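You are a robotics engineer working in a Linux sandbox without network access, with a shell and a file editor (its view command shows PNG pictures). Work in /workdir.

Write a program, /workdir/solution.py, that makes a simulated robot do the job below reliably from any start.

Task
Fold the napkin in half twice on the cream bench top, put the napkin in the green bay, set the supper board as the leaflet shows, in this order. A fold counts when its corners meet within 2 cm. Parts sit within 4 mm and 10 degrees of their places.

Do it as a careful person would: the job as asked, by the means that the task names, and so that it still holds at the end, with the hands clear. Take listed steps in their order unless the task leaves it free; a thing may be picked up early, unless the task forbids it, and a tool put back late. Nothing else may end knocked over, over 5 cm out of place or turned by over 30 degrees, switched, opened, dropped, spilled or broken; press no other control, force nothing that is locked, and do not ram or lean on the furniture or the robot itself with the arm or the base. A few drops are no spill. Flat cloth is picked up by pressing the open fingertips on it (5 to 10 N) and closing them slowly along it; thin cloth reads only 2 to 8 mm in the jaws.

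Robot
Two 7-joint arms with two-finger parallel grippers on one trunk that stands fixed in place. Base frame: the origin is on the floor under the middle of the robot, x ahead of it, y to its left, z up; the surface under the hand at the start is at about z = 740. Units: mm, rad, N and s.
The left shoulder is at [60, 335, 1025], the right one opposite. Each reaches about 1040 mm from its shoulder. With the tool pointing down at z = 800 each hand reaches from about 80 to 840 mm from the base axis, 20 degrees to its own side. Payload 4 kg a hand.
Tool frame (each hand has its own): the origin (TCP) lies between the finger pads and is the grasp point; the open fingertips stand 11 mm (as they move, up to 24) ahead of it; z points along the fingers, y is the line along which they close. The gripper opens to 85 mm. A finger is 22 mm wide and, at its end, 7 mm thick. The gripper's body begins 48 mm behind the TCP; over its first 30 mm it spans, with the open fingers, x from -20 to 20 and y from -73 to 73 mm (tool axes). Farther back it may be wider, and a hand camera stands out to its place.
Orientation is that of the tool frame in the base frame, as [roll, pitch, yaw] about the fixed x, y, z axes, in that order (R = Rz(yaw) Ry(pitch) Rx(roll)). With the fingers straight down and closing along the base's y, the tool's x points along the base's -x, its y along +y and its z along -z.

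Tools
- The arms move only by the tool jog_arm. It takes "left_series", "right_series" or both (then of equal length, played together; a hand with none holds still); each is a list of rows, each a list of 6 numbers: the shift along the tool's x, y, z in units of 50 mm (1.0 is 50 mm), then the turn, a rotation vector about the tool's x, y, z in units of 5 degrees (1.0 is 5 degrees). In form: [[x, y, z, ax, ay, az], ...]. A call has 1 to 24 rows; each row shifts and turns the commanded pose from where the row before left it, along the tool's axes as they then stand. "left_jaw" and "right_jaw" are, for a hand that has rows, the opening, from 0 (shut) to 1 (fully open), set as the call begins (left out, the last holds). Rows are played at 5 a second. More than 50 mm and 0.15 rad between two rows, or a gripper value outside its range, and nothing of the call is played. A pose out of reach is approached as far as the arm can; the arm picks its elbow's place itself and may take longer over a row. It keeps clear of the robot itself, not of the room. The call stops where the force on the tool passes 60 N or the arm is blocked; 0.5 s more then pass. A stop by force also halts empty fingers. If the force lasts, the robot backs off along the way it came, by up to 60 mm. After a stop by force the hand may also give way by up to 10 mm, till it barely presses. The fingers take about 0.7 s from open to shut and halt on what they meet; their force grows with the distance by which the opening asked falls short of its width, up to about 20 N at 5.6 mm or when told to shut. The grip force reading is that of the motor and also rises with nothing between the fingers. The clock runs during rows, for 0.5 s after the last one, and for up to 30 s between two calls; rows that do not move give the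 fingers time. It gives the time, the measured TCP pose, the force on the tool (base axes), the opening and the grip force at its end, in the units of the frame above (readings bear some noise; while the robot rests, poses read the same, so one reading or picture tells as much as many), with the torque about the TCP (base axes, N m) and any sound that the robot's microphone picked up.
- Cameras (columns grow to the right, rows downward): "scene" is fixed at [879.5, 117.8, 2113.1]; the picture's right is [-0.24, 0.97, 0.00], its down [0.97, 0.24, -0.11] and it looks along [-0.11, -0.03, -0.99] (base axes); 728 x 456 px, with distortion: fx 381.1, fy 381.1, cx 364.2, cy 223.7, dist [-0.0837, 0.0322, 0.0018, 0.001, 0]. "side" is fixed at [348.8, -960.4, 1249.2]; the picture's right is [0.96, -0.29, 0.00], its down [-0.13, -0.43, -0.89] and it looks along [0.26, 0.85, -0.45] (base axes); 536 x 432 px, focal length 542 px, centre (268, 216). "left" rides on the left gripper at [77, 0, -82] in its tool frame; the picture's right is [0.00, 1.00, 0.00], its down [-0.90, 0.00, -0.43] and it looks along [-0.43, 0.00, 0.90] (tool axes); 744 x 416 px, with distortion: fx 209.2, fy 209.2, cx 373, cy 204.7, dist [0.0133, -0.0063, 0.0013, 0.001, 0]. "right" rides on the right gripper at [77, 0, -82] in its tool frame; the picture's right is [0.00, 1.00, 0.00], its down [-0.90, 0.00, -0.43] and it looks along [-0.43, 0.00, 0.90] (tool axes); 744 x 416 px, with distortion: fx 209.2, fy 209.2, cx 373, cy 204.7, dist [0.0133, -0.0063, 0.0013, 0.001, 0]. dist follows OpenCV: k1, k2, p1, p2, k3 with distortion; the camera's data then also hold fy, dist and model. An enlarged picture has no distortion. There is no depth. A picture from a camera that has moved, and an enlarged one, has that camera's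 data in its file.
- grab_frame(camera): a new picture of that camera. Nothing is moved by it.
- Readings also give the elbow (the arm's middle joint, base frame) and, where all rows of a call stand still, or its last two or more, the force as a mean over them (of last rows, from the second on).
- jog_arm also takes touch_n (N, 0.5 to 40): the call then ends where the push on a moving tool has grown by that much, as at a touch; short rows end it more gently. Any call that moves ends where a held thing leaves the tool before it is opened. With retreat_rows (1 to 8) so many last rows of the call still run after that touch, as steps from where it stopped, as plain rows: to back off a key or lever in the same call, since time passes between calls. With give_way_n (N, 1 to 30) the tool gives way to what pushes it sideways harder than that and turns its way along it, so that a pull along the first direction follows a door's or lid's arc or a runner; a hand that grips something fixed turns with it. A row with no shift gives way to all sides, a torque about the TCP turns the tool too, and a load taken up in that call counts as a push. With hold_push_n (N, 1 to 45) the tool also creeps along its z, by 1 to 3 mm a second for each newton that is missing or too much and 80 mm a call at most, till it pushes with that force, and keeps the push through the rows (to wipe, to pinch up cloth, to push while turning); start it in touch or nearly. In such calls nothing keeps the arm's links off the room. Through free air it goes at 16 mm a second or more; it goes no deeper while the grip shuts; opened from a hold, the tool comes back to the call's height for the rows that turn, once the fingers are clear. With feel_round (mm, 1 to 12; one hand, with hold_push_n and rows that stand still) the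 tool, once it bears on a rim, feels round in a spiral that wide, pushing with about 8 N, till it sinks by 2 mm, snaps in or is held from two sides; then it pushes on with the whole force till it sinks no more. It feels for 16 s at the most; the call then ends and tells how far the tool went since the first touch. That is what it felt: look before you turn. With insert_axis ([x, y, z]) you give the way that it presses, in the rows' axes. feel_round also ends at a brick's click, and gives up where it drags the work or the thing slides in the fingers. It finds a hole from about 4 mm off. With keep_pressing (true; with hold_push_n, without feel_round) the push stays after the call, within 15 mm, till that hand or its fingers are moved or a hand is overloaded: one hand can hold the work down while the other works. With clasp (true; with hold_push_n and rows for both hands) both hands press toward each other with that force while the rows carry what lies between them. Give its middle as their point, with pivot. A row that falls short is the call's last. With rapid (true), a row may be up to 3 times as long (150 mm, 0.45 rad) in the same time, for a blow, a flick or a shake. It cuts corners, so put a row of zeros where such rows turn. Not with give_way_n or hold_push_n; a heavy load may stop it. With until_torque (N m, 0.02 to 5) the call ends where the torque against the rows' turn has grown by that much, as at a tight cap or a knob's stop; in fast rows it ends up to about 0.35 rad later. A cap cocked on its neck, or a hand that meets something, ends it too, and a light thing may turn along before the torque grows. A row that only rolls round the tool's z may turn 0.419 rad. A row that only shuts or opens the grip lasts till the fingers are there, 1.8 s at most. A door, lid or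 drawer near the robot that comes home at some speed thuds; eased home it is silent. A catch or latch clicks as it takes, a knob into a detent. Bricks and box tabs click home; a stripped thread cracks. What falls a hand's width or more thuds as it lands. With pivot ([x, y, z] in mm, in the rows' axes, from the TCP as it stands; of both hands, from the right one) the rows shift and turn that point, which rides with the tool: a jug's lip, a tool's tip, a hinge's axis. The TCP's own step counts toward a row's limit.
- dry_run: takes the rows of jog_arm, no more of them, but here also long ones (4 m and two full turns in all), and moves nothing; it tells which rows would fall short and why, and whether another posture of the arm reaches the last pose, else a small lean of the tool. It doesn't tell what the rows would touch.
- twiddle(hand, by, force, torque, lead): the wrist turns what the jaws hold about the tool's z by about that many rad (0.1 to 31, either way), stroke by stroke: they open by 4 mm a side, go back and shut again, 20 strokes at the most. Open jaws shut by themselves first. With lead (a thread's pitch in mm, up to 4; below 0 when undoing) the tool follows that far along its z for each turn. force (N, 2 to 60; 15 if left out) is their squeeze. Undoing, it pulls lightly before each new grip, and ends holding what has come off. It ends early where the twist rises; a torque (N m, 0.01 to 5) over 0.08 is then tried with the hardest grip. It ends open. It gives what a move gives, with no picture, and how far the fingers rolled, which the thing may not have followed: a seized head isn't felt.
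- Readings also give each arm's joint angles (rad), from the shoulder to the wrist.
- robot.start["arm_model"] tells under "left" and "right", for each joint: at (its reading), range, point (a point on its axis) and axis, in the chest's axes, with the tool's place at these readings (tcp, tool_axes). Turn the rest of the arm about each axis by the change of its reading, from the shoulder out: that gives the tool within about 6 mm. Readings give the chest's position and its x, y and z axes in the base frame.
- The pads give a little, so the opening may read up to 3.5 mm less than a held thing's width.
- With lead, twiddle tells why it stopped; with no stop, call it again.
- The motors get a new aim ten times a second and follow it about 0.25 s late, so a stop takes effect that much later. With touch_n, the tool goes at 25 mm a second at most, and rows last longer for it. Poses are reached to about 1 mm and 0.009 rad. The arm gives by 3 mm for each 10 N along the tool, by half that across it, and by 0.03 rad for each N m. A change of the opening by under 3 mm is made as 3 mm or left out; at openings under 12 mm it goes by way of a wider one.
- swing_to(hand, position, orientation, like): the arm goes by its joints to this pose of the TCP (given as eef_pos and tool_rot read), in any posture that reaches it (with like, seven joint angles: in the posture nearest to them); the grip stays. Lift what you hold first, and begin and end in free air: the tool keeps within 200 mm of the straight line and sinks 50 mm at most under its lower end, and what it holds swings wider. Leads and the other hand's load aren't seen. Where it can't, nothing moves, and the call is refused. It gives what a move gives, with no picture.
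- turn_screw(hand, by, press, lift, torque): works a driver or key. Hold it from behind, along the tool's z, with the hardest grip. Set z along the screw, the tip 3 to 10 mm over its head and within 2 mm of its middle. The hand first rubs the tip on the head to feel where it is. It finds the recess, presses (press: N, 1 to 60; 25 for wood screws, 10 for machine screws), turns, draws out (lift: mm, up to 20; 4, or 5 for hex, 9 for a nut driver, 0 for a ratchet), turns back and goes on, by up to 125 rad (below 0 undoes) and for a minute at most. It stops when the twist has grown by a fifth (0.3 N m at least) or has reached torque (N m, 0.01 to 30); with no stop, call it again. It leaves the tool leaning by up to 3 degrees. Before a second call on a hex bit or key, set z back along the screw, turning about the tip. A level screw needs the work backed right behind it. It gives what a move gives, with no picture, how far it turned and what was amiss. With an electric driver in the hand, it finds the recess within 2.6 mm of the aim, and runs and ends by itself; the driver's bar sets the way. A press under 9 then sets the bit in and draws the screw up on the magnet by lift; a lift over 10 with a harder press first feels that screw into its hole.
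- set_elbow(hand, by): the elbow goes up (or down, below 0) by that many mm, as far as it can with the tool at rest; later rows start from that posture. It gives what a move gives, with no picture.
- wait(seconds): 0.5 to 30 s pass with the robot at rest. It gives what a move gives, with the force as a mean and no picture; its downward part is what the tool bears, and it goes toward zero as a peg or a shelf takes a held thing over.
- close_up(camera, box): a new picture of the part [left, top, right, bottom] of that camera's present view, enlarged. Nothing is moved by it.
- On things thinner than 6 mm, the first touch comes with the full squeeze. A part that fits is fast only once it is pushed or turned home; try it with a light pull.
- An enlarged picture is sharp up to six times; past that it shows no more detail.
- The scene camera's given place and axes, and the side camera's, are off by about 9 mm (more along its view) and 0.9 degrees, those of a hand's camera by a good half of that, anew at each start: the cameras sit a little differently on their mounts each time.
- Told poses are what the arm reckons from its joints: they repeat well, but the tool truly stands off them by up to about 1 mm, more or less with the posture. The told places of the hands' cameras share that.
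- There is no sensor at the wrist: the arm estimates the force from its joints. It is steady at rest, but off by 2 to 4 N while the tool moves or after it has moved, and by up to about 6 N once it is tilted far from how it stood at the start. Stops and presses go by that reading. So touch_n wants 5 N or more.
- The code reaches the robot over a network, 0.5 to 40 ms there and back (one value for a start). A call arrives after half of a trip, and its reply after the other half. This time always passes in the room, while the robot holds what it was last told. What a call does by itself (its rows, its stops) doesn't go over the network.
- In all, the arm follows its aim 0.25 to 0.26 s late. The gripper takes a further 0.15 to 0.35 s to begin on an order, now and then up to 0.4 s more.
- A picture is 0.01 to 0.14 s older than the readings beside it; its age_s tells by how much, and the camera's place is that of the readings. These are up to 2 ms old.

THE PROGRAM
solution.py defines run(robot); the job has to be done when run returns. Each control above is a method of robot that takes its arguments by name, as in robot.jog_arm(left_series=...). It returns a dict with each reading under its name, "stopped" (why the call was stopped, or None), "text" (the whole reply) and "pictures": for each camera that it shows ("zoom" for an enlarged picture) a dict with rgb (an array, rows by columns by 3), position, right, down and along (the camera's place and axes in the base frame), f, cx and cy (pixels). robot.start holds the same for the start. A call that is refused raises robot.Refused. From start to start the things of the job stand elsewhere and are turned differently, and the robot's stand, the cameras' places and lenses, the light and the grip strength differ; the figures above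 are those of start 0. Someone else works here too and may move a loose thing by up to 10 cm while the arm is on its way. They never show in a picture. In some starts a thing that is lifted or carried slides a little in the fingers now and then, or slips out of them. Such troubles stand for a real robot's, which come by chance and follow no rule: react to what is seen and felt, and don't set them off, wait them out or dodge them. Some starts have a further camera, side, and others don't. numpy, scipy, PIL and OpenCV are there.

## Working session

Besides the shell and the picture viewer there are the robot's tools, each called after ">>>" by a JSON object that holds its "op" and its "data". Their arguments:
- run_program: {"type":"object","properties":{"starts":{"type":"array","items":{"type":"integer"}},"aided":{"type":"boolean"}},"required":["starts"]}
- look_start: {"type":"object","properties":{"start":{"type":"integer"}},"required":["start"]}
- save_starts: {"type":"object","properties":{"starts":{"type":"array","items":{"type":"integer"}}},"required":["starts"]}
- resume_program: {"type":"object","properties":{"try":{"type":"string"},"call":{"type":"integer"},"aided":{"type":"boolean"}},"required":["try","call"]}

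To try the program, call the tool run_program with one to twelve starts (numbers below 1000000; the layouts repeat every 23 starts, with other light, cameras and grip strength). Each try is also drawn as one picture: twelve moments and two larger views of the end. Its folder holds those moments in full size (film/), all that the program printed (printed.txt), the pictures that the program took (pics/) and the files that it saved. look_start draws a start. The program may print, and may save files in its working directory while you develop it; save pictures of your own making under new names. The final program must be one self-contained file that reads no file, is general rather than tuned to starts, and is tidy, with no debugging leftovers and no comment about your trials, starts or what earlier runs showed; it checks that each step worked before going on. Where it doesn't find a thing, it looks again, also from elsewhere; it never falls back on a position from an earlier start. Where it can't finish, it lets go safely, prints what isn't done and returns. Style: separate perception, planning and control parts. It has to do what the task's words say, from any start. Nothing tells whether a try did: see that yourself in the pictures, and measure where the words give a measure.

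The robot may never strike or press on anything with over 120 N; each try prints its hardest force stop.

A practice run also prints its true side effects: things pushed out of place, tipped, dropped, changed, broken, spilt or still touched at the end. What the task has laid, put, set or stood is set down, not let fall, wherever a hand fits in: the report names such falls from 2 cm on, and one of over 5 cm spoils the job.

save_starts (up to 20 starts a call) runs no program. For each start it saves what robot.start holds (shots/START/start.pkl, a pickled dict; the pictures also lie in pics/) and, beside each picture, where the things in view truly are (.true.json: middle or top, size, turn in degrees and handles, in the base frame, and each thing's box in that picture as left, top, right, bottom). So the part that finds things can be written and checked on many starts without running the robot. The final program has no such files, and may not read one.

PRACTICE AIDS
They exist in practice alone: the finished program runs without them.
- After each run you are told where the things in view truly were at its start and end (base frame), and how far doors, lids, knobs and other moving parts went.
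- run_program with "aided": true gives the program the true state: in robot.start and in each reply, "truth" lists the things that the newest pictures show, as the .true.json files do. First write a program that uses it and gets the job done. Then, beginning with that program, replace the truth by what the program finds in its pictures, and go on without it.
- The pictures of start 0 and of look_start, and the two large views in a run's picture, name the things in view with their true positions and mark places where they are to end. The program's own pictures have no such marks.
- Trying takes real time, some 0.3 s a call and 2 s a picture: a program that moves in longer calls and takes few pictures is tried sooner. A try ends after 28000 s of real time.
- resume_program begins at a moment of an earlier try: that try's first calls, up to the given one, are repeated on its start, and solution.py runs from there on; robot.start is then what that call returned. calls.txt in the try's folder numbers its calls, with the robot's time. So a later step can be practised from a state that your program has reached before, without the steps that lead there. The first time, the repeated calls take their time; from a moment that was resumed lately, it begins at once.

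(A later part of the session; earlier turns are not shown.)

View /workdir/runs/097_start107/film.png

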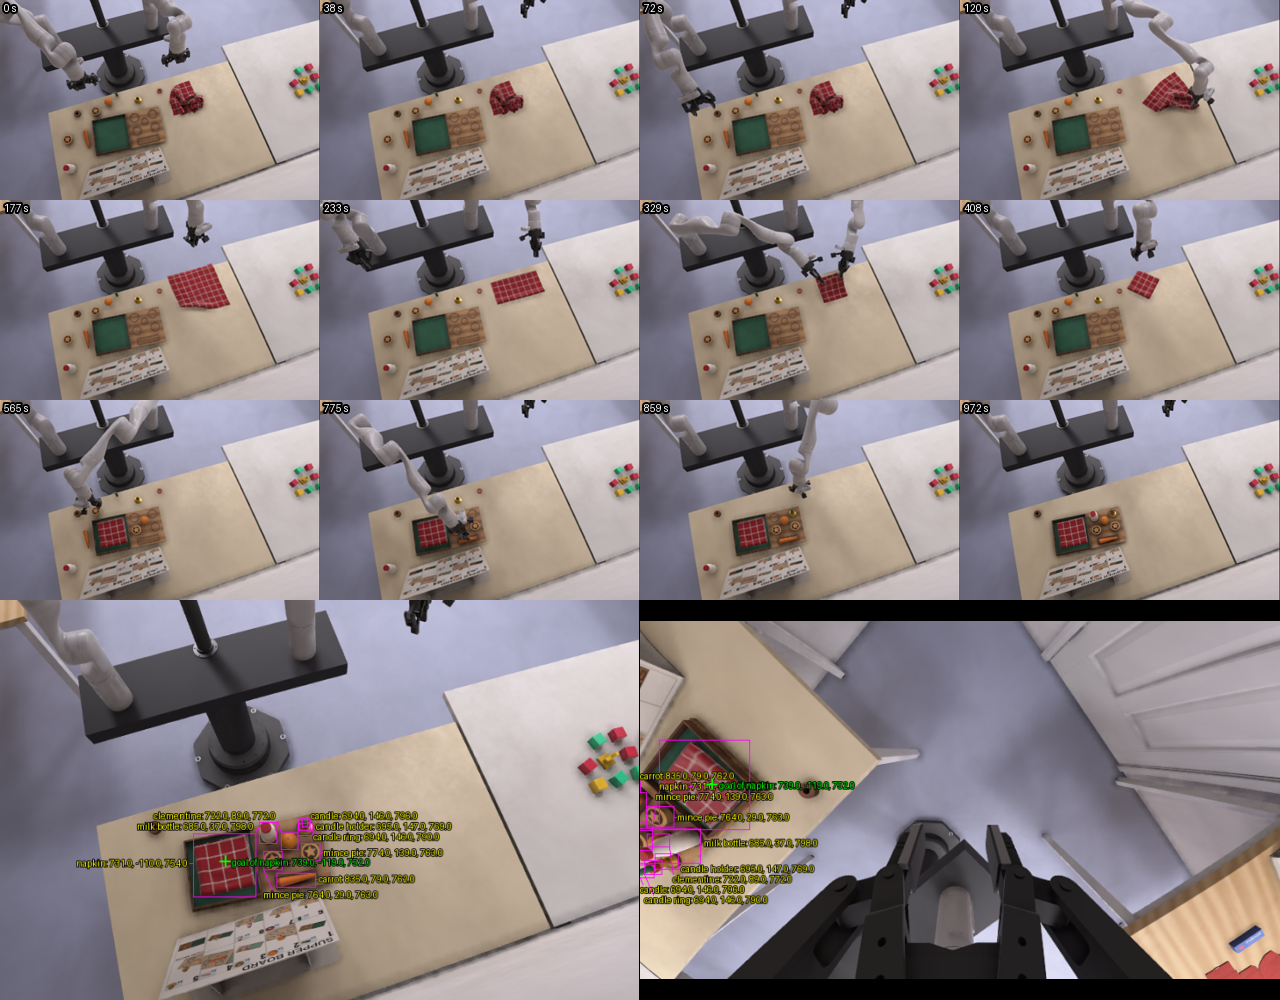

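```bash
cd /workdir; awk '{print}' runs/097_start107/calls.txt | cut -c1-110 | awk 'NR%12==0' | head -70
```

```text
12 26.6 s jog_arm
24 50.0 s jog_arm
36 76.8 s jog_arm
48 95.9 s jog_arm
60 122.1 s jog_arm
72 142.3 s jog_arm
84 162.3 s jog_arm
96 198.8 s jog_arm
108 218.9 s close_up
120 257.3 s swing_to
132 276.5 s jog_arm
144 288.3 s close_up
156 322.5 s jog_arm
168 346.2 s jog_arm
180 393.6 s swing_to
192 418.3 s swing_to
204 449.1 s jog_arm
216 479.9 s jog_arm
228 489.8 s jog_arm
240 499.0 s jog_arm
252 516.8 s close_up
264 528.9 s jog_arm
276 542.7 s jog_arm
288 552.4 s close_up
300 570.0 s jog_arm
312 581.4 s close_up
324 594.9 s jog_arm
336 612.8 s jog_arm
348 622.4 s jog_arm
360 633.4 s jog_arm
372 647.0 s jog_arm
384 656.1 s jog_arm
396 667.7 s jog_arm
408 681.8 s jog_arm
420 691.1 s jog_arm
432 702.2 s jog_arm
444 714.6 s jog_arm
456 723.9 s close_up
468 736.9 s jog_arm
480 748.2 s close_up
492 759.1 s close_up
504 771.0 s jog_arm
516 791.3 s swing_to
528 803.7 s close_up
540 811.5 s jog_arm
552 824.6 s close_up
564 834.2 s close_up
576 846.0 s jog_arm
588 854.8 s jog_arm
600 865.3 s close_up
612 878.7 s jog_arm
624 890.4 s close_up
636 910.5 s jog_arm
648 924.4 s jog_arm
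660 939.1 s jog_arm
672 948.5 s jog_arm
684 967.5 s close_up
```

>>> {"op": "run_program", "data": {"starts": [112,113,114,115,116,117,118,119,120,121,122,123]}}

```text
start 112: the program ran to its end; ended at 746 s after 525 calls; force stops 0; side effects: none; picture: runs/098_start112/film.png
truly, at the start (base frame, mm): napkin middle [271.0, 755.0, 755.0], its own corners [[268.0, 787.0, 741.0], [343.0, 790.0, 741.0], [352.0, 726.0, 741.0], [134.0, 715.0, 741.0]], 34% lying open; cream bench top top [538.0, 650.0, 740.0], turned -45.0 degrees; green bay top [509.0, 523.0, 752.0], turned -45.0 degrees; milk bottle middle [853.0, 280.0, 786.0], turned -74.0 degrees; candle holder middle [394.0, 418.0, 757.0], turned -51.0 degrees; clementine middle [457.0, 303.0, 760.0], turned -57.0 degrees; mince pie middle [801.0, 138.0, 751.0], turned -145.0 degrees; mince pie middle [539.0, 239.0, 751.0], turned -28.0 degrees; candle middle [716.0, 117.0, 766.0], turned 134.0 degrees; candle ring middle [382.0, 347.0, 744.0], turned -43.0 degrees; carrot middle [766.0, 202.0, 749.0], turned 48.0 degrees; supper board middle [580.0, 452.0, 753.0], turned -45.0 degrees; candle rest middle [633.0, 152.0, 748.0], turned -45.0 degrees
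truly, at the end (base frame, mm): napkin middle [502.0, 527.0, 756.0], its own corners [[391.0, 520.0, 758.0], [401.0, 519.0, 757.0], [398.0, 521.0, 753.0], [393.0, 524.0, 753.0]], 26% lying open; cream bench top top [538.0, 650.0, 740.0], turned -45.0 degrees; green bay top [509.0, 523.0, 752.0], turned -45.0 degrees; milk bottle middle [663.0, 465.0, 798.0], turned -53.0 degrees; candle holder middle [740.0, 387.0, 769.0], turned -61.0 degrees; clementine middle [679.0, 403.0, 772.0], turned -42.0 degrees; mince pie middle [606.0, 408.0, 763.0], turned -117.0 degrees; mince pie middle [685.0, 331.0, 763.0], turned -46.0 degrees; candle middle [740.0, 387.0, 796.0], turned 155.0 degrees; candle ring middle [739.0, 387.0, 790.0], turned -43.0 degrees; carrot middle [599.0, 321.0, 761.0], turned -45.0 degrees

start 113: the program ran to its end; ended at 733 s after 510 calls; force stops 0; side effects: none; picture: runs/098_start113/film.png
truly, at the start (base frame, mm): napkin middle [695.0, 137.0, 754.0], its own corners [[722.0, 166.0, 741.0], [775.0, 111.0, 745.0], [711.0, 36.0, 741.0], [606.0, 233.0, 741.0]], 34% lying open; cream bench top top [840.0, -70.0, 740.0], turned -90.0 degrees; green bay top [730.0, -140.0, 752.0], turned -90.0 degrees; milk bottle middle [652.0, -563.0, 786.0], turned 104.0 degrees; candle holder middle [547.0, -152.0, 757.0], turned -178.0 degrees; clementine middle [540.0, -244.0, 760.0], turned 166.0 degrees; mince pie middle [570.0, -354.0, 751.0], turned 91.0 degrees; mince pie middle [782.0, -590.0, 751.0], turned 79.0 degrees; candle middle [887.0, -391.0, 766.0], turned 113.0 degrees; candle ring middle [546.0, -76.0, 744.0], turned 44.0 degrees; carrot middle [679.0, -498.0, 749.0], turned -3.0 degrees; candle rest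 middle [555.0, -490.0, 748.0], turned -90.0 degrees
truly, at the end (base frame, mm): napkin middle [727.0, -134.0, 755.0], its own corners [[645.0, -62.0, 754.0], [649.0, -61.0, 756.0], [650.0, -61.0, 753.0], [652.0, -59.0, 754.0]], 26% lying open; cream bench top top [840.0, -70.0, 740.0], turned -90.0 degrees; green bay top [730.0, -140.0, 752.0], turned -90.0 degrees; milk bottle middle [798.0, -291.0, 798.0], turned 128.0 degrees; candle holder middle [798.0, -400.0, 769.0], turned 146.0 degrees; clementine middle [765.0, -345.0, 772.0], turned 153.0 degrees; mince pie middle [718.0, -401.0, 763.0], turned 126.0 degrees; mince pie middle [718.0, -290.0, 763.0], turned 54.0 degrees; candle middle [798.0, -400.0, 796.0], turned 108.0 degrees; candle ring middle [797.0, -400.0, 790.0], turned 28.0 degrees; carrot middle [652.0, -345.0, 761.0], turned -89.0 degrees; candle rest middle [555.0, -490.0, 748.0], turned -90.0 degrees

start 114: the program ran to its end; ended at 833 s after 572 calls; force stops 0; side effects: none; picture: runs/098_start114/film.png
truly, at the start (base frame, mm): napkin middle [679.0, 279.0, 755.0], its own corners [[693.0, 316.0, 741.0], [759.0, 264.0, 741.0], [729.0, 183.0, 741.0], [563.0, 349.0, 741.0]], 32% lying open; cream bench top top [840.0, 30.0, 740.0], turned -90.0 degrees; green bay top [730.0, -40.0, 752.0], turned -90.0 degrees; milk bottle middle [807.0, -398.0, 786.0], turned 10.0 degrees; candle holder middle [546.0, 18.0, 757.0], turned -20.0 degrees; clementine middle [564.0, -260.0, 760.0], turned 80.0 degrees; mince pie middle [555.0, -170.0, 751.0], turned -174.0 degrees; mince pie middle [547.0, -462.0, 751.0], turned 96.0 degrees; candle middle [886.0, -457.0, 766.0], turned 94.0 degrees; candle ring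 middle [577.0, 118.0, 744.0], turned 115.0 degrees; carrot middle [708.0, -403.0, 749.0], turned -2.0 degrees; candle rest middle [555.0, -390.0, 748.0], turned -90.0 degrees; supper board middle [730.0, -140.0, 753.0], turned -90.0 degrees
truly, at the end (base frame, mm): napkin middle [723.0, -32.0, 754.0], its own corners [[645.0, 40.0, 757.0], [647.0, 40.0, 758.0], [650.0, 47.0, 753.0], [649.0, 48.0, 754.0]], 27% lying open; cream bench top top [840.0, 30.0, 740.0], turned -90.0 degrees; green bay top [730.0, -40.0, 752.0], turned -90.0 degrees; milk bottle middle [799.0, -191.0, 798.0], turned 21.0 degrees; candle holder middle [798.0, -300.0, 769.0], turned -59.0 degrees; clementine middle [765.0, -245.0, 772.0], turned 79.0 degrees; mince pie middle [718.0, -189.0, 763.0], turned 126.0 degrees; mince pie middle [718.0, -300.0, 763.0], turned 56.0 degrees; candle middle [798.0, -301.0, 796.0], turned 66.0 degrees; candle ring middle [799.0, -301.0, 790.0], turned 86.0 degrees; carrot middle [652.0, -246.0, 761.0], turned -89.0 degrees

start 115: the program ran to its end; ended at 695 s after 493 calls; force stops 0; side effects: none; picture: runs/098_start115/film.png
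truly, at the start (base frame, mm): napkin middle [689.0, 391.0, 754.0], its own corners [[719.0, 417.0, 740.0], [767.0, 352.0, 741.0], [667.0, 270.0, 744.0], [620.0, 516.0, 741.0]], 35% lying open; cream bench top top [840.0, 130.0, 740.0], turned -90.0 degrees; green bay top [730.0, 60.0, 752.0], turned -90.0 degrees; milk bottle middle [681.0, -400.0, 786.0], turned -165.0 degrees; candle holder middle [556.0, 103.0, 757.0], turned 154.0 degrees; clementine middle [570.0, 15.0, 760.0], turned -110.0 degrees; mince pie middle [563.0, -109.0, 751.0], turned -1.0 degrees; mince pie middle [565.0, -211.0, 751.0], turned -168.0 degrees; candle middle [641.0, -319.0, 766.0], turned 61.0 degrees; candle ring middle [579.0, 197.0, 744.0], turned -71.0 degrees; carrot middle [768.0, -303.0, 749.0], turned 20.0 degrees; candle rest middle [555.0, -290.0, 748.0], turned -90.0 degrees; supper board middle [730.0, -40.0, 753.0], turned -90.0 degrees
truly, at the end (base frame, mm): napkin middle [721.0, 72.0, 756.0], its own corners [[641.0, 143.0, 758.0], [646.0, 142.0, 758.0], [642.0, 143.0, 753.0], [645.0, 146.0, 756.0]], 26% lying open; cream bench top top [840.0, 130.0, 740.0], turned -90.0 degrees; green bay top [730.0, 60.0, 752.0], turned -90.0 degrees; milk bottle middle [798.0, -90.0, 798.0], turned -141.0 degrees; candle holder middle [797.0, -201.0, 769.0], turned 93.0 degrees; clementine middle [765.0, -145.0, 772.0], turned -128.0 degrees; mince pie middle [717.0, -199.0, 763.0], turned -17.0 degrees; mince pie middle [718.0, -91.0, 763.0], turned -89.0 degrees; candle middle [797.0, -201.0, 796.0], turned 74.0 degrees; candle ring middle [797.0, -201.0, 790.0], turned -88.0 degrees; carrot middle [652.0, -145.0, 761.0], turned -90.0 degrees

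start 116: the program ran to its end; ended at 715 s after 520 calls; force stops 0; side effects: none; picture: runs/098_start116/film.png
truly, at the start (base frame, mm): napkin middle [280.0, 704.0, 754.0], its own corners [[283.0, 758.0, 741.0], [367.0, 730.0, 750.0], [384.0, 621.0, 742.0], [143.0, 700.0, 741.0]], 36% lying open; cream bench top top [573.0, 615.0, 740.0], turned -45.0 degrees; green bay top [545.0, 488.0, 752.0], turned -45.0 degrees; milk bottle middle [797.0, 117.0, 786.0], turned 117.0 degrees; candle holder middle [438.0, 373.0, 757.0], turned 46.0 degrees; clementine middle [485.0, 300.0, 760.0], turned -23.0 degrees; mince pie middle [543.0, 239.0, 751.0], turned -53.0 degrees; mince pie middle [587.0, 159.0, 751.0], turned 54.0 degrees; candle middle [658.0, 185.0, 766.0], turned 51.0 degrees; candle ring middle [358.0, 395.0, 744.0], turned 169.0 degrees; carrot middle [764.0, 202.0, 749.0], turned 40.0 degrees; supper board middle [615.0, 417.0, 753.0], turned -45.0 degrees; leaflet middle [821.0, 586.0, 873.0], turned -53.0 degrees
truly, at the end (base frame, mm): napkin middle [534.0, 496.0, 757.0], its own corners [[442.0, 501.0, 755.0], [436.0, 483.0, 769.0], [425.0, 497.0, 753.0], [426.0, 490.0, 753.0]], 25% lying open; cream bench top top [573.0, 615.0, 740.0], turned -45.0 degrees; green bay top [545.0, 488.0, 752.0], turned -45.0 degrees; milk bottle middle [698.0, 430.0, 798.0], turned 143.0 degrees; candle holder middle [776.0, 351.0, 769.0], turned 43.0 degrees; clementine middle [714.0, 367.0, 772.0], turned -15.0 degrees; mince pie middle [642.0, 373.0, 763.0], turned -45.0 degrees; mince pie middle [719.0, 295.0, 763.0], turned 26.0 degrees; candle middle [775.0, 351.0, 796.0], turned 65.0 degrees; candle ring middle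 [775.0, 352.0, 790.0], turned 134.0 degrees; carrot middle [635.0, 288.0, 762.0], turned -45.0 degrees

start 117: the program ran to its end; ended at 725 s after 502 calls; force stops 0; side effects: none; picture: runs/098_start117/film.png
truly, at the start (base frame, mm): napkin middle [653.0, 288.0, 755.0], its own corners [[676.0, 315.0, 741.0], [737.0, 261.0, 741.0], [672.0, 187.0, 741.0], [540.0, 365.0, 741.0]], 32% lying open; cream bench top top [840.0, 30.0, 740.0], turned -90.0 degrees; green bay top [730.0, -40.0, 752.0], turned -90.0 degrees; milk bottle middle [766.0, -468.0, 786.0], turned -176.0 degrees; candle holder middle [545.0, -58.0, 757.0], turned -55.0 degrees; clementine middle [576.0, 104.0, 760.0], turned 109.0 degrees; mince pie middle [565.0, -148.0, 751.0], turned -52.0 degrees; mince pie middle [569.0, -241.0, 751.0], turned -81.0 degrees; candle middle [594.0, -491.0, 766.0], turned 140.0 degrees; candle ring middle [688.0, 112.0, 744.0], turned -69.0 degrees; carrot middle [694.0, -386.0, 749.0], turned -1.0 degrees; supper board middle [730.0, -140.0, 753.0], turned -90.0 degrees; candle rest middle [555.0, -390.0, 748.0], turned -90.0 degrees
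truly, at the end (base frame, mm): napkin middle [723.0, -47.0, 754.0], its own corners [[651.0, -127.0, 757.0], [654.0, -122.0, 758.0], [649.0, -124.0, 753.0], [648.0, -126.0, 755.0]], 26% lying open; cream bench top top [840.0, 30.0, 740.0], turned -90.0 degrees; green bay top [730.0, -40.0, 752.0], turned -90.0 degrees; milk bottle middle [797.0, -191.0, 798.0], turned -153.0 degrees; candle holder middle [797.0, -300.0, 769.0], turned -98.0 degrees; clementine middle [765.0, -245.0, 772.0], turned 72.0 degrees; mince pie middle [718.0, -300.0, 763.0], turned -89.0 degrees; mince pie middle [718.0, -190.0, 763.0], turned -162.0 degrees; candle middle [797.0, -300.0, 796.0], turned 157.0 degrees; candle ring middle [796.0, -301.0, 790.0], turned -92.0 degrees; carrot middle [651.0, -246.0, 761.0], turned -89.0 degrees

start 118: the program ran to its end; ended at 864 s after 552 calls; force stops 0; side effects: none; picture: runs/098_start118/film.png
truly, at the start (base frame, mm): napkin middle [642.0, 238.0, 754.0], its own corners [[662.0, 276.0, 741.0], [729.0, 235.0, 741.0], [664.0, 151.0, 741.0], [513.0, 302.0, 741.0]], 36% lying open; cream bench top top [840.0, -20.0, 740.0], turned -90.0 degrees; green bay top [730.0, -90.0, 752.0], turned -90.0 degrees; milk bottle middle [767.0, -539.0, 786.0], turned 11.0 degrees; candle holder middle [565.0, 82.0, 757.0], turned 68.0 degrees; clementine middle [542.0, -185.0, 760.0], turned -102.0 degrees; mince pie middle [561.0, -258.0, 751.0], turned -92.0 degrees; mince pie middle [555.0, -371.0, 751.0], turned -87.0 degrees; candle middle [657.0, -518.0, 766.0], turned 120.0 degrees; candle ring middle [580.0, -13.0, 744.0], turned -16.0 degrees; carrot middle [715.0, -464.0, 749.0], turned 7.0 degrees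; candle rest middle [555.0, -440.0, 748.0], turned -90.0 degrees; supper board middle [730.0, -190.0, 753.0], turned -90.0 degrees
truly, at the end (base frame, mm): napkin middle [724.0, -83.0, 755.0], its own corners [[652.0, -9.0, 757.0], [674.0, -32.0, 754.0], [646.0, -7.0, 754.0], [647.0, -8.0, 753.0]], 27% lying open; cream bench top top [840.0, -20.0, 740.0], turned -90.0 degrees; green bay top [730.0, -90.0, 752.0], turned -90.0 degrees; milk bottle middle [797.0, -240.0, 798.0], turned 35.0 degrees; candle holder middle [797.0, -350.0, 769.0], turned 14.0 degrees; clementine middle [765.0, -295.0, 772.0], turned -149.0 degrees; mince pie middle [718.0, -350.0, 763.0], turned -91.0 degrees; mince pie middle [718.0, -240.0, 763.0], turned -90.0 degrees; candle middle [796.0, -351.0, 796.0], turned 136.0 degrees; candle ring middle [796.0, -351.0, 790.0], turned -32.0 degrees; carrot middle [651.0, -296.0, 761.0], turned -89.0 degrees; candle rest middle [555.0, -440.0, 748.0], turned -90.0 degrees

start 119: the program ran to its end; ended at 786 s after 531 calls; force stops 0; side effects: none; picture: runs/098_start119/film.png
truly, at the start (base frame, mm): napkin middle [659.0, 286.0, 753.0], its own corners [[683.0, 293.0, 741.0], [741.0, 230.0, 741.0], [621.0, 135.0, 741.0], [571.0, 405.0, 741.0]], 40% lying open; cream bench top top [840.0, -20.0, 740.0], turned -90.0 degrees; green bay top [730.0, -90.0, 752.0], turned -90.0 degrees; milk bottle middle [618.0, -532.0, 786.0], turned -59.0 degrees; candle holder middle [546.0, -121.0, 757.0], turned -148.0 degrees; clementine middle [573.0, -230.0, 760.0], turned -22.0 degrees; mince pie middle [575.0, 68.0, 751.0], turned -61.0 degrees; mince pie middle [839.0, -514.0, 751.0], turned -5.0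 degrees; candle middle [512.0, -244.0, 766.0], turned -45.0 degrees; candle ring middle [676.0, 72.0, 744.0], turned -100.0 degrees; carrot middle [679.0, -455.0, 749.0], turned -15.0 degrees; candle rest middle [555.0, -440.0, 748.0], turned -90.0 degrees; supper board middle [730.0, -190.0, 753.0], turned -90.0 degrees
truly, at the end (base frame, mm): napkin middle [724.0, -84.0, 755.0], its own corners [[661.0, -16.0, 755.0], [650.0, -15.0, 770.0], [649.0, -8.0, 753.0], [647.0, -7.0, 756.0]], 26% lying open; cream bench top top [840.0, -20.0, 740.0], turned -90.0 degrees; green bay top [730.0, -90.0, 752.0], turned -90.0 degrees; milk bottle middle [798.0, -240.0, 798.0], turned -35.0 degrees; candle holder middle [798.0, -350.0, 769.0], turned 178.0 degrees; clementine middle [765.0, -295.0, 772.0], turned -6.0 degrees; mince pie middle [718.0, -350.0, 763.0], turned -91.0 degrees; mince pie middle [718.0, -241.0, 763.0], turned -19.0 degrees; candle middle [797.0, -350.0, 796.0], turned -59.0 degrees; candle ring middle [797.0, -350.0, 790.0], turned -149.0 degrees; carrot middle [652.0, -295.0, 761.0], turned -89.0 degrees; candle rest middle [555.0, -440.0, 748.0], turned -90.0 degrees

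start 120: the program ran to its end; ended at 880 s after 579 calls; force stops 0; side effects: none; picture: runs/098_start120/film.png
truly, at the start (base frame, mm): napkin middle [753.0, -354.0, 755.0], its own corners [[804.0, -353.0, 741.0], [780.0, -435.0, 741.0], [687.0, -448.0, 741.0], [738.0, -213.0, 742.0]], 36% lying open; cream bench top top [651.0, -608.0, 740.0], turned -135.0 degrees; green bay top [523.0, -580.0, 752.0], turned -135.0 degrees; milk bottle middle [167.0, -833.0, 786.0], turned 16.0 degrees; candle holder middle [401.0, -449.0, 757.0], turned -133.0 degrees; clementine middle [351.0, -497.0, 760.0], turned -149.0 degrees; mince pie middle [269.0, -593.0, 751.0], turned -19.0 degrees; mince pie middle [109.0, -776.0, 751.0], turned 119.0 degrees; candle middle [243.0, -671.0, 766.0], turned 54.0 degrees; candle ring middle [484.0, -370.0, 744.0], turned 135.0 degrees; carrot middle [304.0, -891.0, 749.0], turned -49.0 degrees; supper board middle [453.0, -651.0, 753.0], turned -135.0 degrees; candle rest middle [152.0, -704.0, 748.0], turned -135.0 degrees
truly, at the end (base frame, mm): napkin middle [524.0, -570.0, 755.0], its own corners [[522.0, -466.0, 758.0], [517.0, -463.0, 753.0], [522.0, -466.0, 753.0], [522.0, -463.0, 755.0]], 26% lying open; cream bench top top [651.0, -608.0, 740.0], turned -135.0 degrees; green bay top [523.0, -580.0, 752.0], turned -135.0 degrees; milk bottle middle [464.0, -734.0, 798.0], turned 49.0 degrees; candle holder middle [387.0, -811.0, 769.0], turned -172.0 degrees; clementine middle [403.0, -749.0, 772.0], turned 166.0 degrees; mince pie middle [332.0, -755.0, 763.0], turned 8.0 degrees; mince pie middle [409.0, -678.0, 763.0], turned 79.0 degrees; candle middle [387.0, -811.0, 796.0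], turned 59.0 degrees; candle ring middle [387.0, -811.0, 790.0], turned 105.0 degrees; carrot middle [324.0, -670.0, 761.0], turned -135.0 degrees; supper board middle [453.0, -651.0, 753.0], turned -135.0 degrees; candle rest middle [152.0, -704.0, 748.0], turned -135.0 degrees

start 121: the program ran to its end; ended at 712 s after 497 calls; force stops 0; side effects: none; picture: runs/098_start121/film.png
truly, at the start (base frame, mm): napkin middle [654.0, 384.0, 755.0], its own corners [[666.0, 423.0, 741.0], [736.0, 400.0, 748.0], [720.0, 277.0, 742.0], [533.0, 435.0, 741.0]], 34% lying open; cream bench top top [840.0, 130.0, 740.0], turned -90.0 degrees; green bay top [730.0, 60.0, 752.0], turned -90.0 degrees; milk bottle middle [773.0, -344.0, 786.0], turned 29.0 degrees; candle holder middle [575.0, 221.0, 757.0], turned -179.0 degrees; clementine middle [559.0, -67.0, 760.0], turned -16.0 degrees; mince pie middle [558.0, -204.0, 751.0], turned 167.0 degrees; mince pie middle [630.0, -401.0, 751.0], turned -57.0 degrees; candle middle [594.0, -136.0, 766.0], turned -63.0 degrees; candle ring middle [549.0, 19.0, 744.0], turned 142.0 degrees; carrot middle [648.0, -315.0, 749.0], turned -11.0 degrees; candle rest middle [555.0, -290.0, 748.0], turned -90.0 degrees; supper board middle [730.0, -40.0, 753.0], turned -90.0 degrees
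truly, at the end (base frame, mm): napkin middle [724.0, 72.0, 755.0], its own corners [[644.0, 141.0, 755.0], [646.0, 139.0, 756.0], [646.0, 149.0, 753.0], [646.0, 149.0, 754.0]], 26% lying open; cream bench top top [840.0, 130.0, 740.0], turned -90.0 degrees; green bay top [730.0, 60.0, 752.0], turned -90.0 degrees; milk bottle middle [798.0, -90.0, 798.0], turned 46.0 degrees; candle holder middle [797.0, -200.0, 769.0], turned 115.0 degrees; clementine middle [765.0, -145.0, 772.0], turned -22.0 degrees; mince pie middle [717.0, -200.0, 763.0], turned -162.0 degrees; mince pie middle [719.0, -90.0, 763.0], turned 55.0 degrees; candle middle [797.0, -200.0, 796.0], turned -70.0 degrees; candle ring middle [797.0, -200.0, 790.0], turned 90.0 degrees; carrot middle [652.0, -144.0, 761.0], turned -90.0 degrees

start 122: the program ran to its end; ended at 825 s after 606 calls; force stops 0; side effects: none; picture: runs/098_start122/film.png
truly, at the start (base frame, mm): napkin middle [649.0, 192.0, 755.0], its own corners [[659.0, 237.0, 741.0], [735.0, 202.0, 746.0], [721.0, 75.0, 745.0], [511.0, 228.0, 741.0]], 37% lying open; cream bench top top [840.0, -70.0, 740.0], turned -90.0 degrees; green bay top [730.0, -140.0, 752.0], turned -90.0 degrees; milk bottle middle [568.0, -401.0, 786.0], turned -45.0 degrees; candle holder middle [524.0, -99.0, 757.0], turned -80.0 degrees; clementine middle [558.0, -193.0, 760.0], turned 37.0 degrees; mince pie middle [568.0, -293.0, 751.0], turned -105.0 degrees; mince pie middle [590.0, -588.0, 751.0], turned 111.0 degrees; candle middle [855.0, -500.0, 766.0], turned 33.0 degrees; candle ring middle [570.0, -35.0, 744.0], turned -85.0 degrees; carrot middle [712.0, -516.0, 749.0], turned -10.0 degrees; candle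 rest middle [555.0, -490.0, 748.0], turned -90.0 degrees; supper board middle [730.0, -240.0, 753.0], turned -90.0 degrees
truly, at the end (base frame, mm): napkin middle [724.0, -133.0, 754.0], its own corners [[644.0, -62.0, 756.0], [648.0, -64.0, 756.0], [648.0, -54.0, 753.0], [647.0, -53.0, 755.0]], 27% lying open; cream bench top top [840.0, -70.0, 740.0], turned -90.0 degrees; green bay top [730.0, -140.0, 752.0], turned -90.0 degrees; milk bottle middle [797.0, -290.0, 798.0], turned -38.0 degrees; candle holder middle [798.0, -400.0, 769.0], turned -111.0 degrees; clementine middle [765.0, -345.0, 772.0], turned 40.0 degrees; mince pie middle [717.0, -290.0, 763.0], turned -162.0 degrees; mince pie middle [717.0, -400.0, 763.0], turned 126.0 degrees; candle middle [798.0, -400.0, 796.0], turned 26.0 degrees; candle ring middle [798.0, -399.0, 790.0], turned -154.0 degrees; carrot middle [652.0, -345.0, 761.0], turned -91.0 degrees; candle rest middle [555.0, -490.0, 748.0], turned -90.0 degrees

start 123: the program ran to its end; ended at 788 s after 534 calls; force stops 0; side effects: none; picture: runs/098_start123/film.png
truly, at the start (base frame, mm): napkin middle [660.0, 403.0, 755.0], its own corners [[689.0, 443.0, 741.0], [745.0, 377.0, 743.0], [669.0, 308.0, 741.0], [543.0, 480.0, 741.0]], 37% lying open; cream bench top top [840.0, 130.0, 740.0], turned -90.0 degrees; green bay top [730.0, 60.0, 752.0], turned -90.0 degrees; milk bottle middle [545.0, -205.0, 786.0], turned 152.0 degrees; candle holder middle [557.0, 162.0, 757.0], turned -35.0 degrees; clementine middle [516.0, -15.0, 760.0], turned 139.0 degrees; mince pie middle [545.0, -128.0, 751.0], turned -96.0 degrees; mince pie middle [637.0, -373.0, 751.0], turned 87.0 degrees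; candle middle [595.0, 33.0, 766.0], turned 41.0 degrees; candle ring middle [528.0, 69.0, 744.0], turned 59.0 degrees; carrot middle [674.0, -282.0, 749.0], turned -3.0 degrees; candle rest middle [555.0, -290.0, 748.0], turned -90.0 degrees; supper board middle [730.0, -40.0, 753.0], turned -90.0 degrees
truly, at the end (base frame, mm): napkin middle [722.0, 65.0, 756.0], its own corners [[645.0, 139.0, 755.0], [648.0, 136.0, 758.0], [642.0, 133.0, 753.0], [642.0, 142.0, 754.0]], 25% lying open; cream bench top top [840.0, 130.0, 740.0], turned -90.0 degrees; green bay top [730.0, 60.0, 752.0], turned -90.0 degrees; milk bottle middle [798.0, -90.0, 798.0], turned 152.0 degrees; candle holder middle [797.0, -200.0, 769.0], turned -94.0 degrees; clementine middle [765.0, -145.0, 772.0], turned 121.0 degrees; mince pie middle [717.0, -200.0, 763.0], turned -162.0 degrees; mince pie middle [719.0, -90.0, 763.0], turned -161.0 degrees; candle middle [797.0, -200.0, 796.0], turned 36.0 degrees; candle ring middle [797.0, -201.0, 790.0], turned 28.0 degrees; carrot middle [652.0, -144.0, 761.0], turned -89.0 degrees
```

```bash
cd /workdir; ls runs/098_start118/pics | head -80; cat pk.py; wc -l src/*.py
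```

```text
000_left.json
000_left.png
000_right.json
000_right.png
000_scene.json
000_scene.png
000_side.json
000_side.png
007_zoom.json
007_zoom.png
011_zoom.json
011_zoom.png
014_zoom.json
014_zoom.png
018_zoom.json
018_zoom.png
022_zoom.json
022_zoom.png
027_zoom.json
027_zoom.png
030_zoom.json
030_zoom.png
034_zoom.json
034_zoom.png
038_zoom.json
038_zoom.png
041_zoom.json
041_zoom.png
044_zoom.json
044_zoom.png
048_zoom.json
048_zoom.png
051_zoom.json
051_zoom.png
072_zoom.json
072_zoom.png
092_zoom.json
092_zoom.png
112_zoom.json
112_zoom.png
132_zoom.json
132_zoom.png
133_zoom.json
133_zoom.png
140_zoom.json
140_zoom.png
141_zoom.json
141_zoom.png
148_zoom.json
148_zoom.png
149_zoom.json
149_zoom.png
166_zoom.json
166_zoom.png
182_zoom.json
182_zoom.png
201_zoom.json
201_zoom.png
202_zoom.json
202_zoom.png
217_zoom.json
217_zoom.png
228_zoom.json
228_zoom.png
246_zoom.json
246_zoom.png
247_zoom.json
247_zoom.png
262_zoom.json
262_zoom.png
280_zoom.json
280_zoom.png
306_zoom.json
306_zoom.png
309_zoom.json
309_zoom.png
310_zoom.json
310_zoom.png
314_zoom.json
314_zoom.png
import sys,cv2,numpy as np
# pk.py cell cols run_start:file ...   montage of chosen pictures (optional crop share c=0.8)
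w=int(sys.argv[1]); cols=int(sys.argv[2]); ims=[]; crop=1.0
for a in sys.argv[3:]:
    if a.startswith('c='): crop=float(a[2:]); continue
    r,fs=a.split(':'); run,s=r.split('_')
    for f in fs.split(','):
        im=cv2.imread(f'runs/{run}_start{s}/{f}.png')
        if im is None: continue
        H,W=im.shape[:2]; im=im[int(H*(1-crop)/2):int(H*(1+crop)/2),int(W*(1-crop)/2):int(W*(1+crop)/2)]
        im=cv2.resize(im,(w,int(w*H/W)),interpolation=cv2.INTER_AREA); cv2.putText(im,f'{s} {f}',(3,im.shape[0]-5),0,.5,(0,0,0),2); ims.append(im)
h=max(i.shape[0] for i in ims); ims=[np.pad(i,((0,h-i.shape[0]),(0,0),(0,0))) for i in ims]
while len(ims)%cols: ims.append(ims[0]*0)
cv2.imwrite('v/m.png',np.vstack([np.hstack(ims[i:i+cols]) for i in range(0,len(ims),cols)]))
   132 src/1_geometry.py
   128 src/2_things.py
   425 src/3_perception.py
   234 src/4_perception_cloth.py
   230 src/5_planning.py
   400 src/6_planning_cloth.py
   248 src/7_control.py
   378 src/8_job_board.py
   404 src/9_job_cloth.py
  2579 total
```

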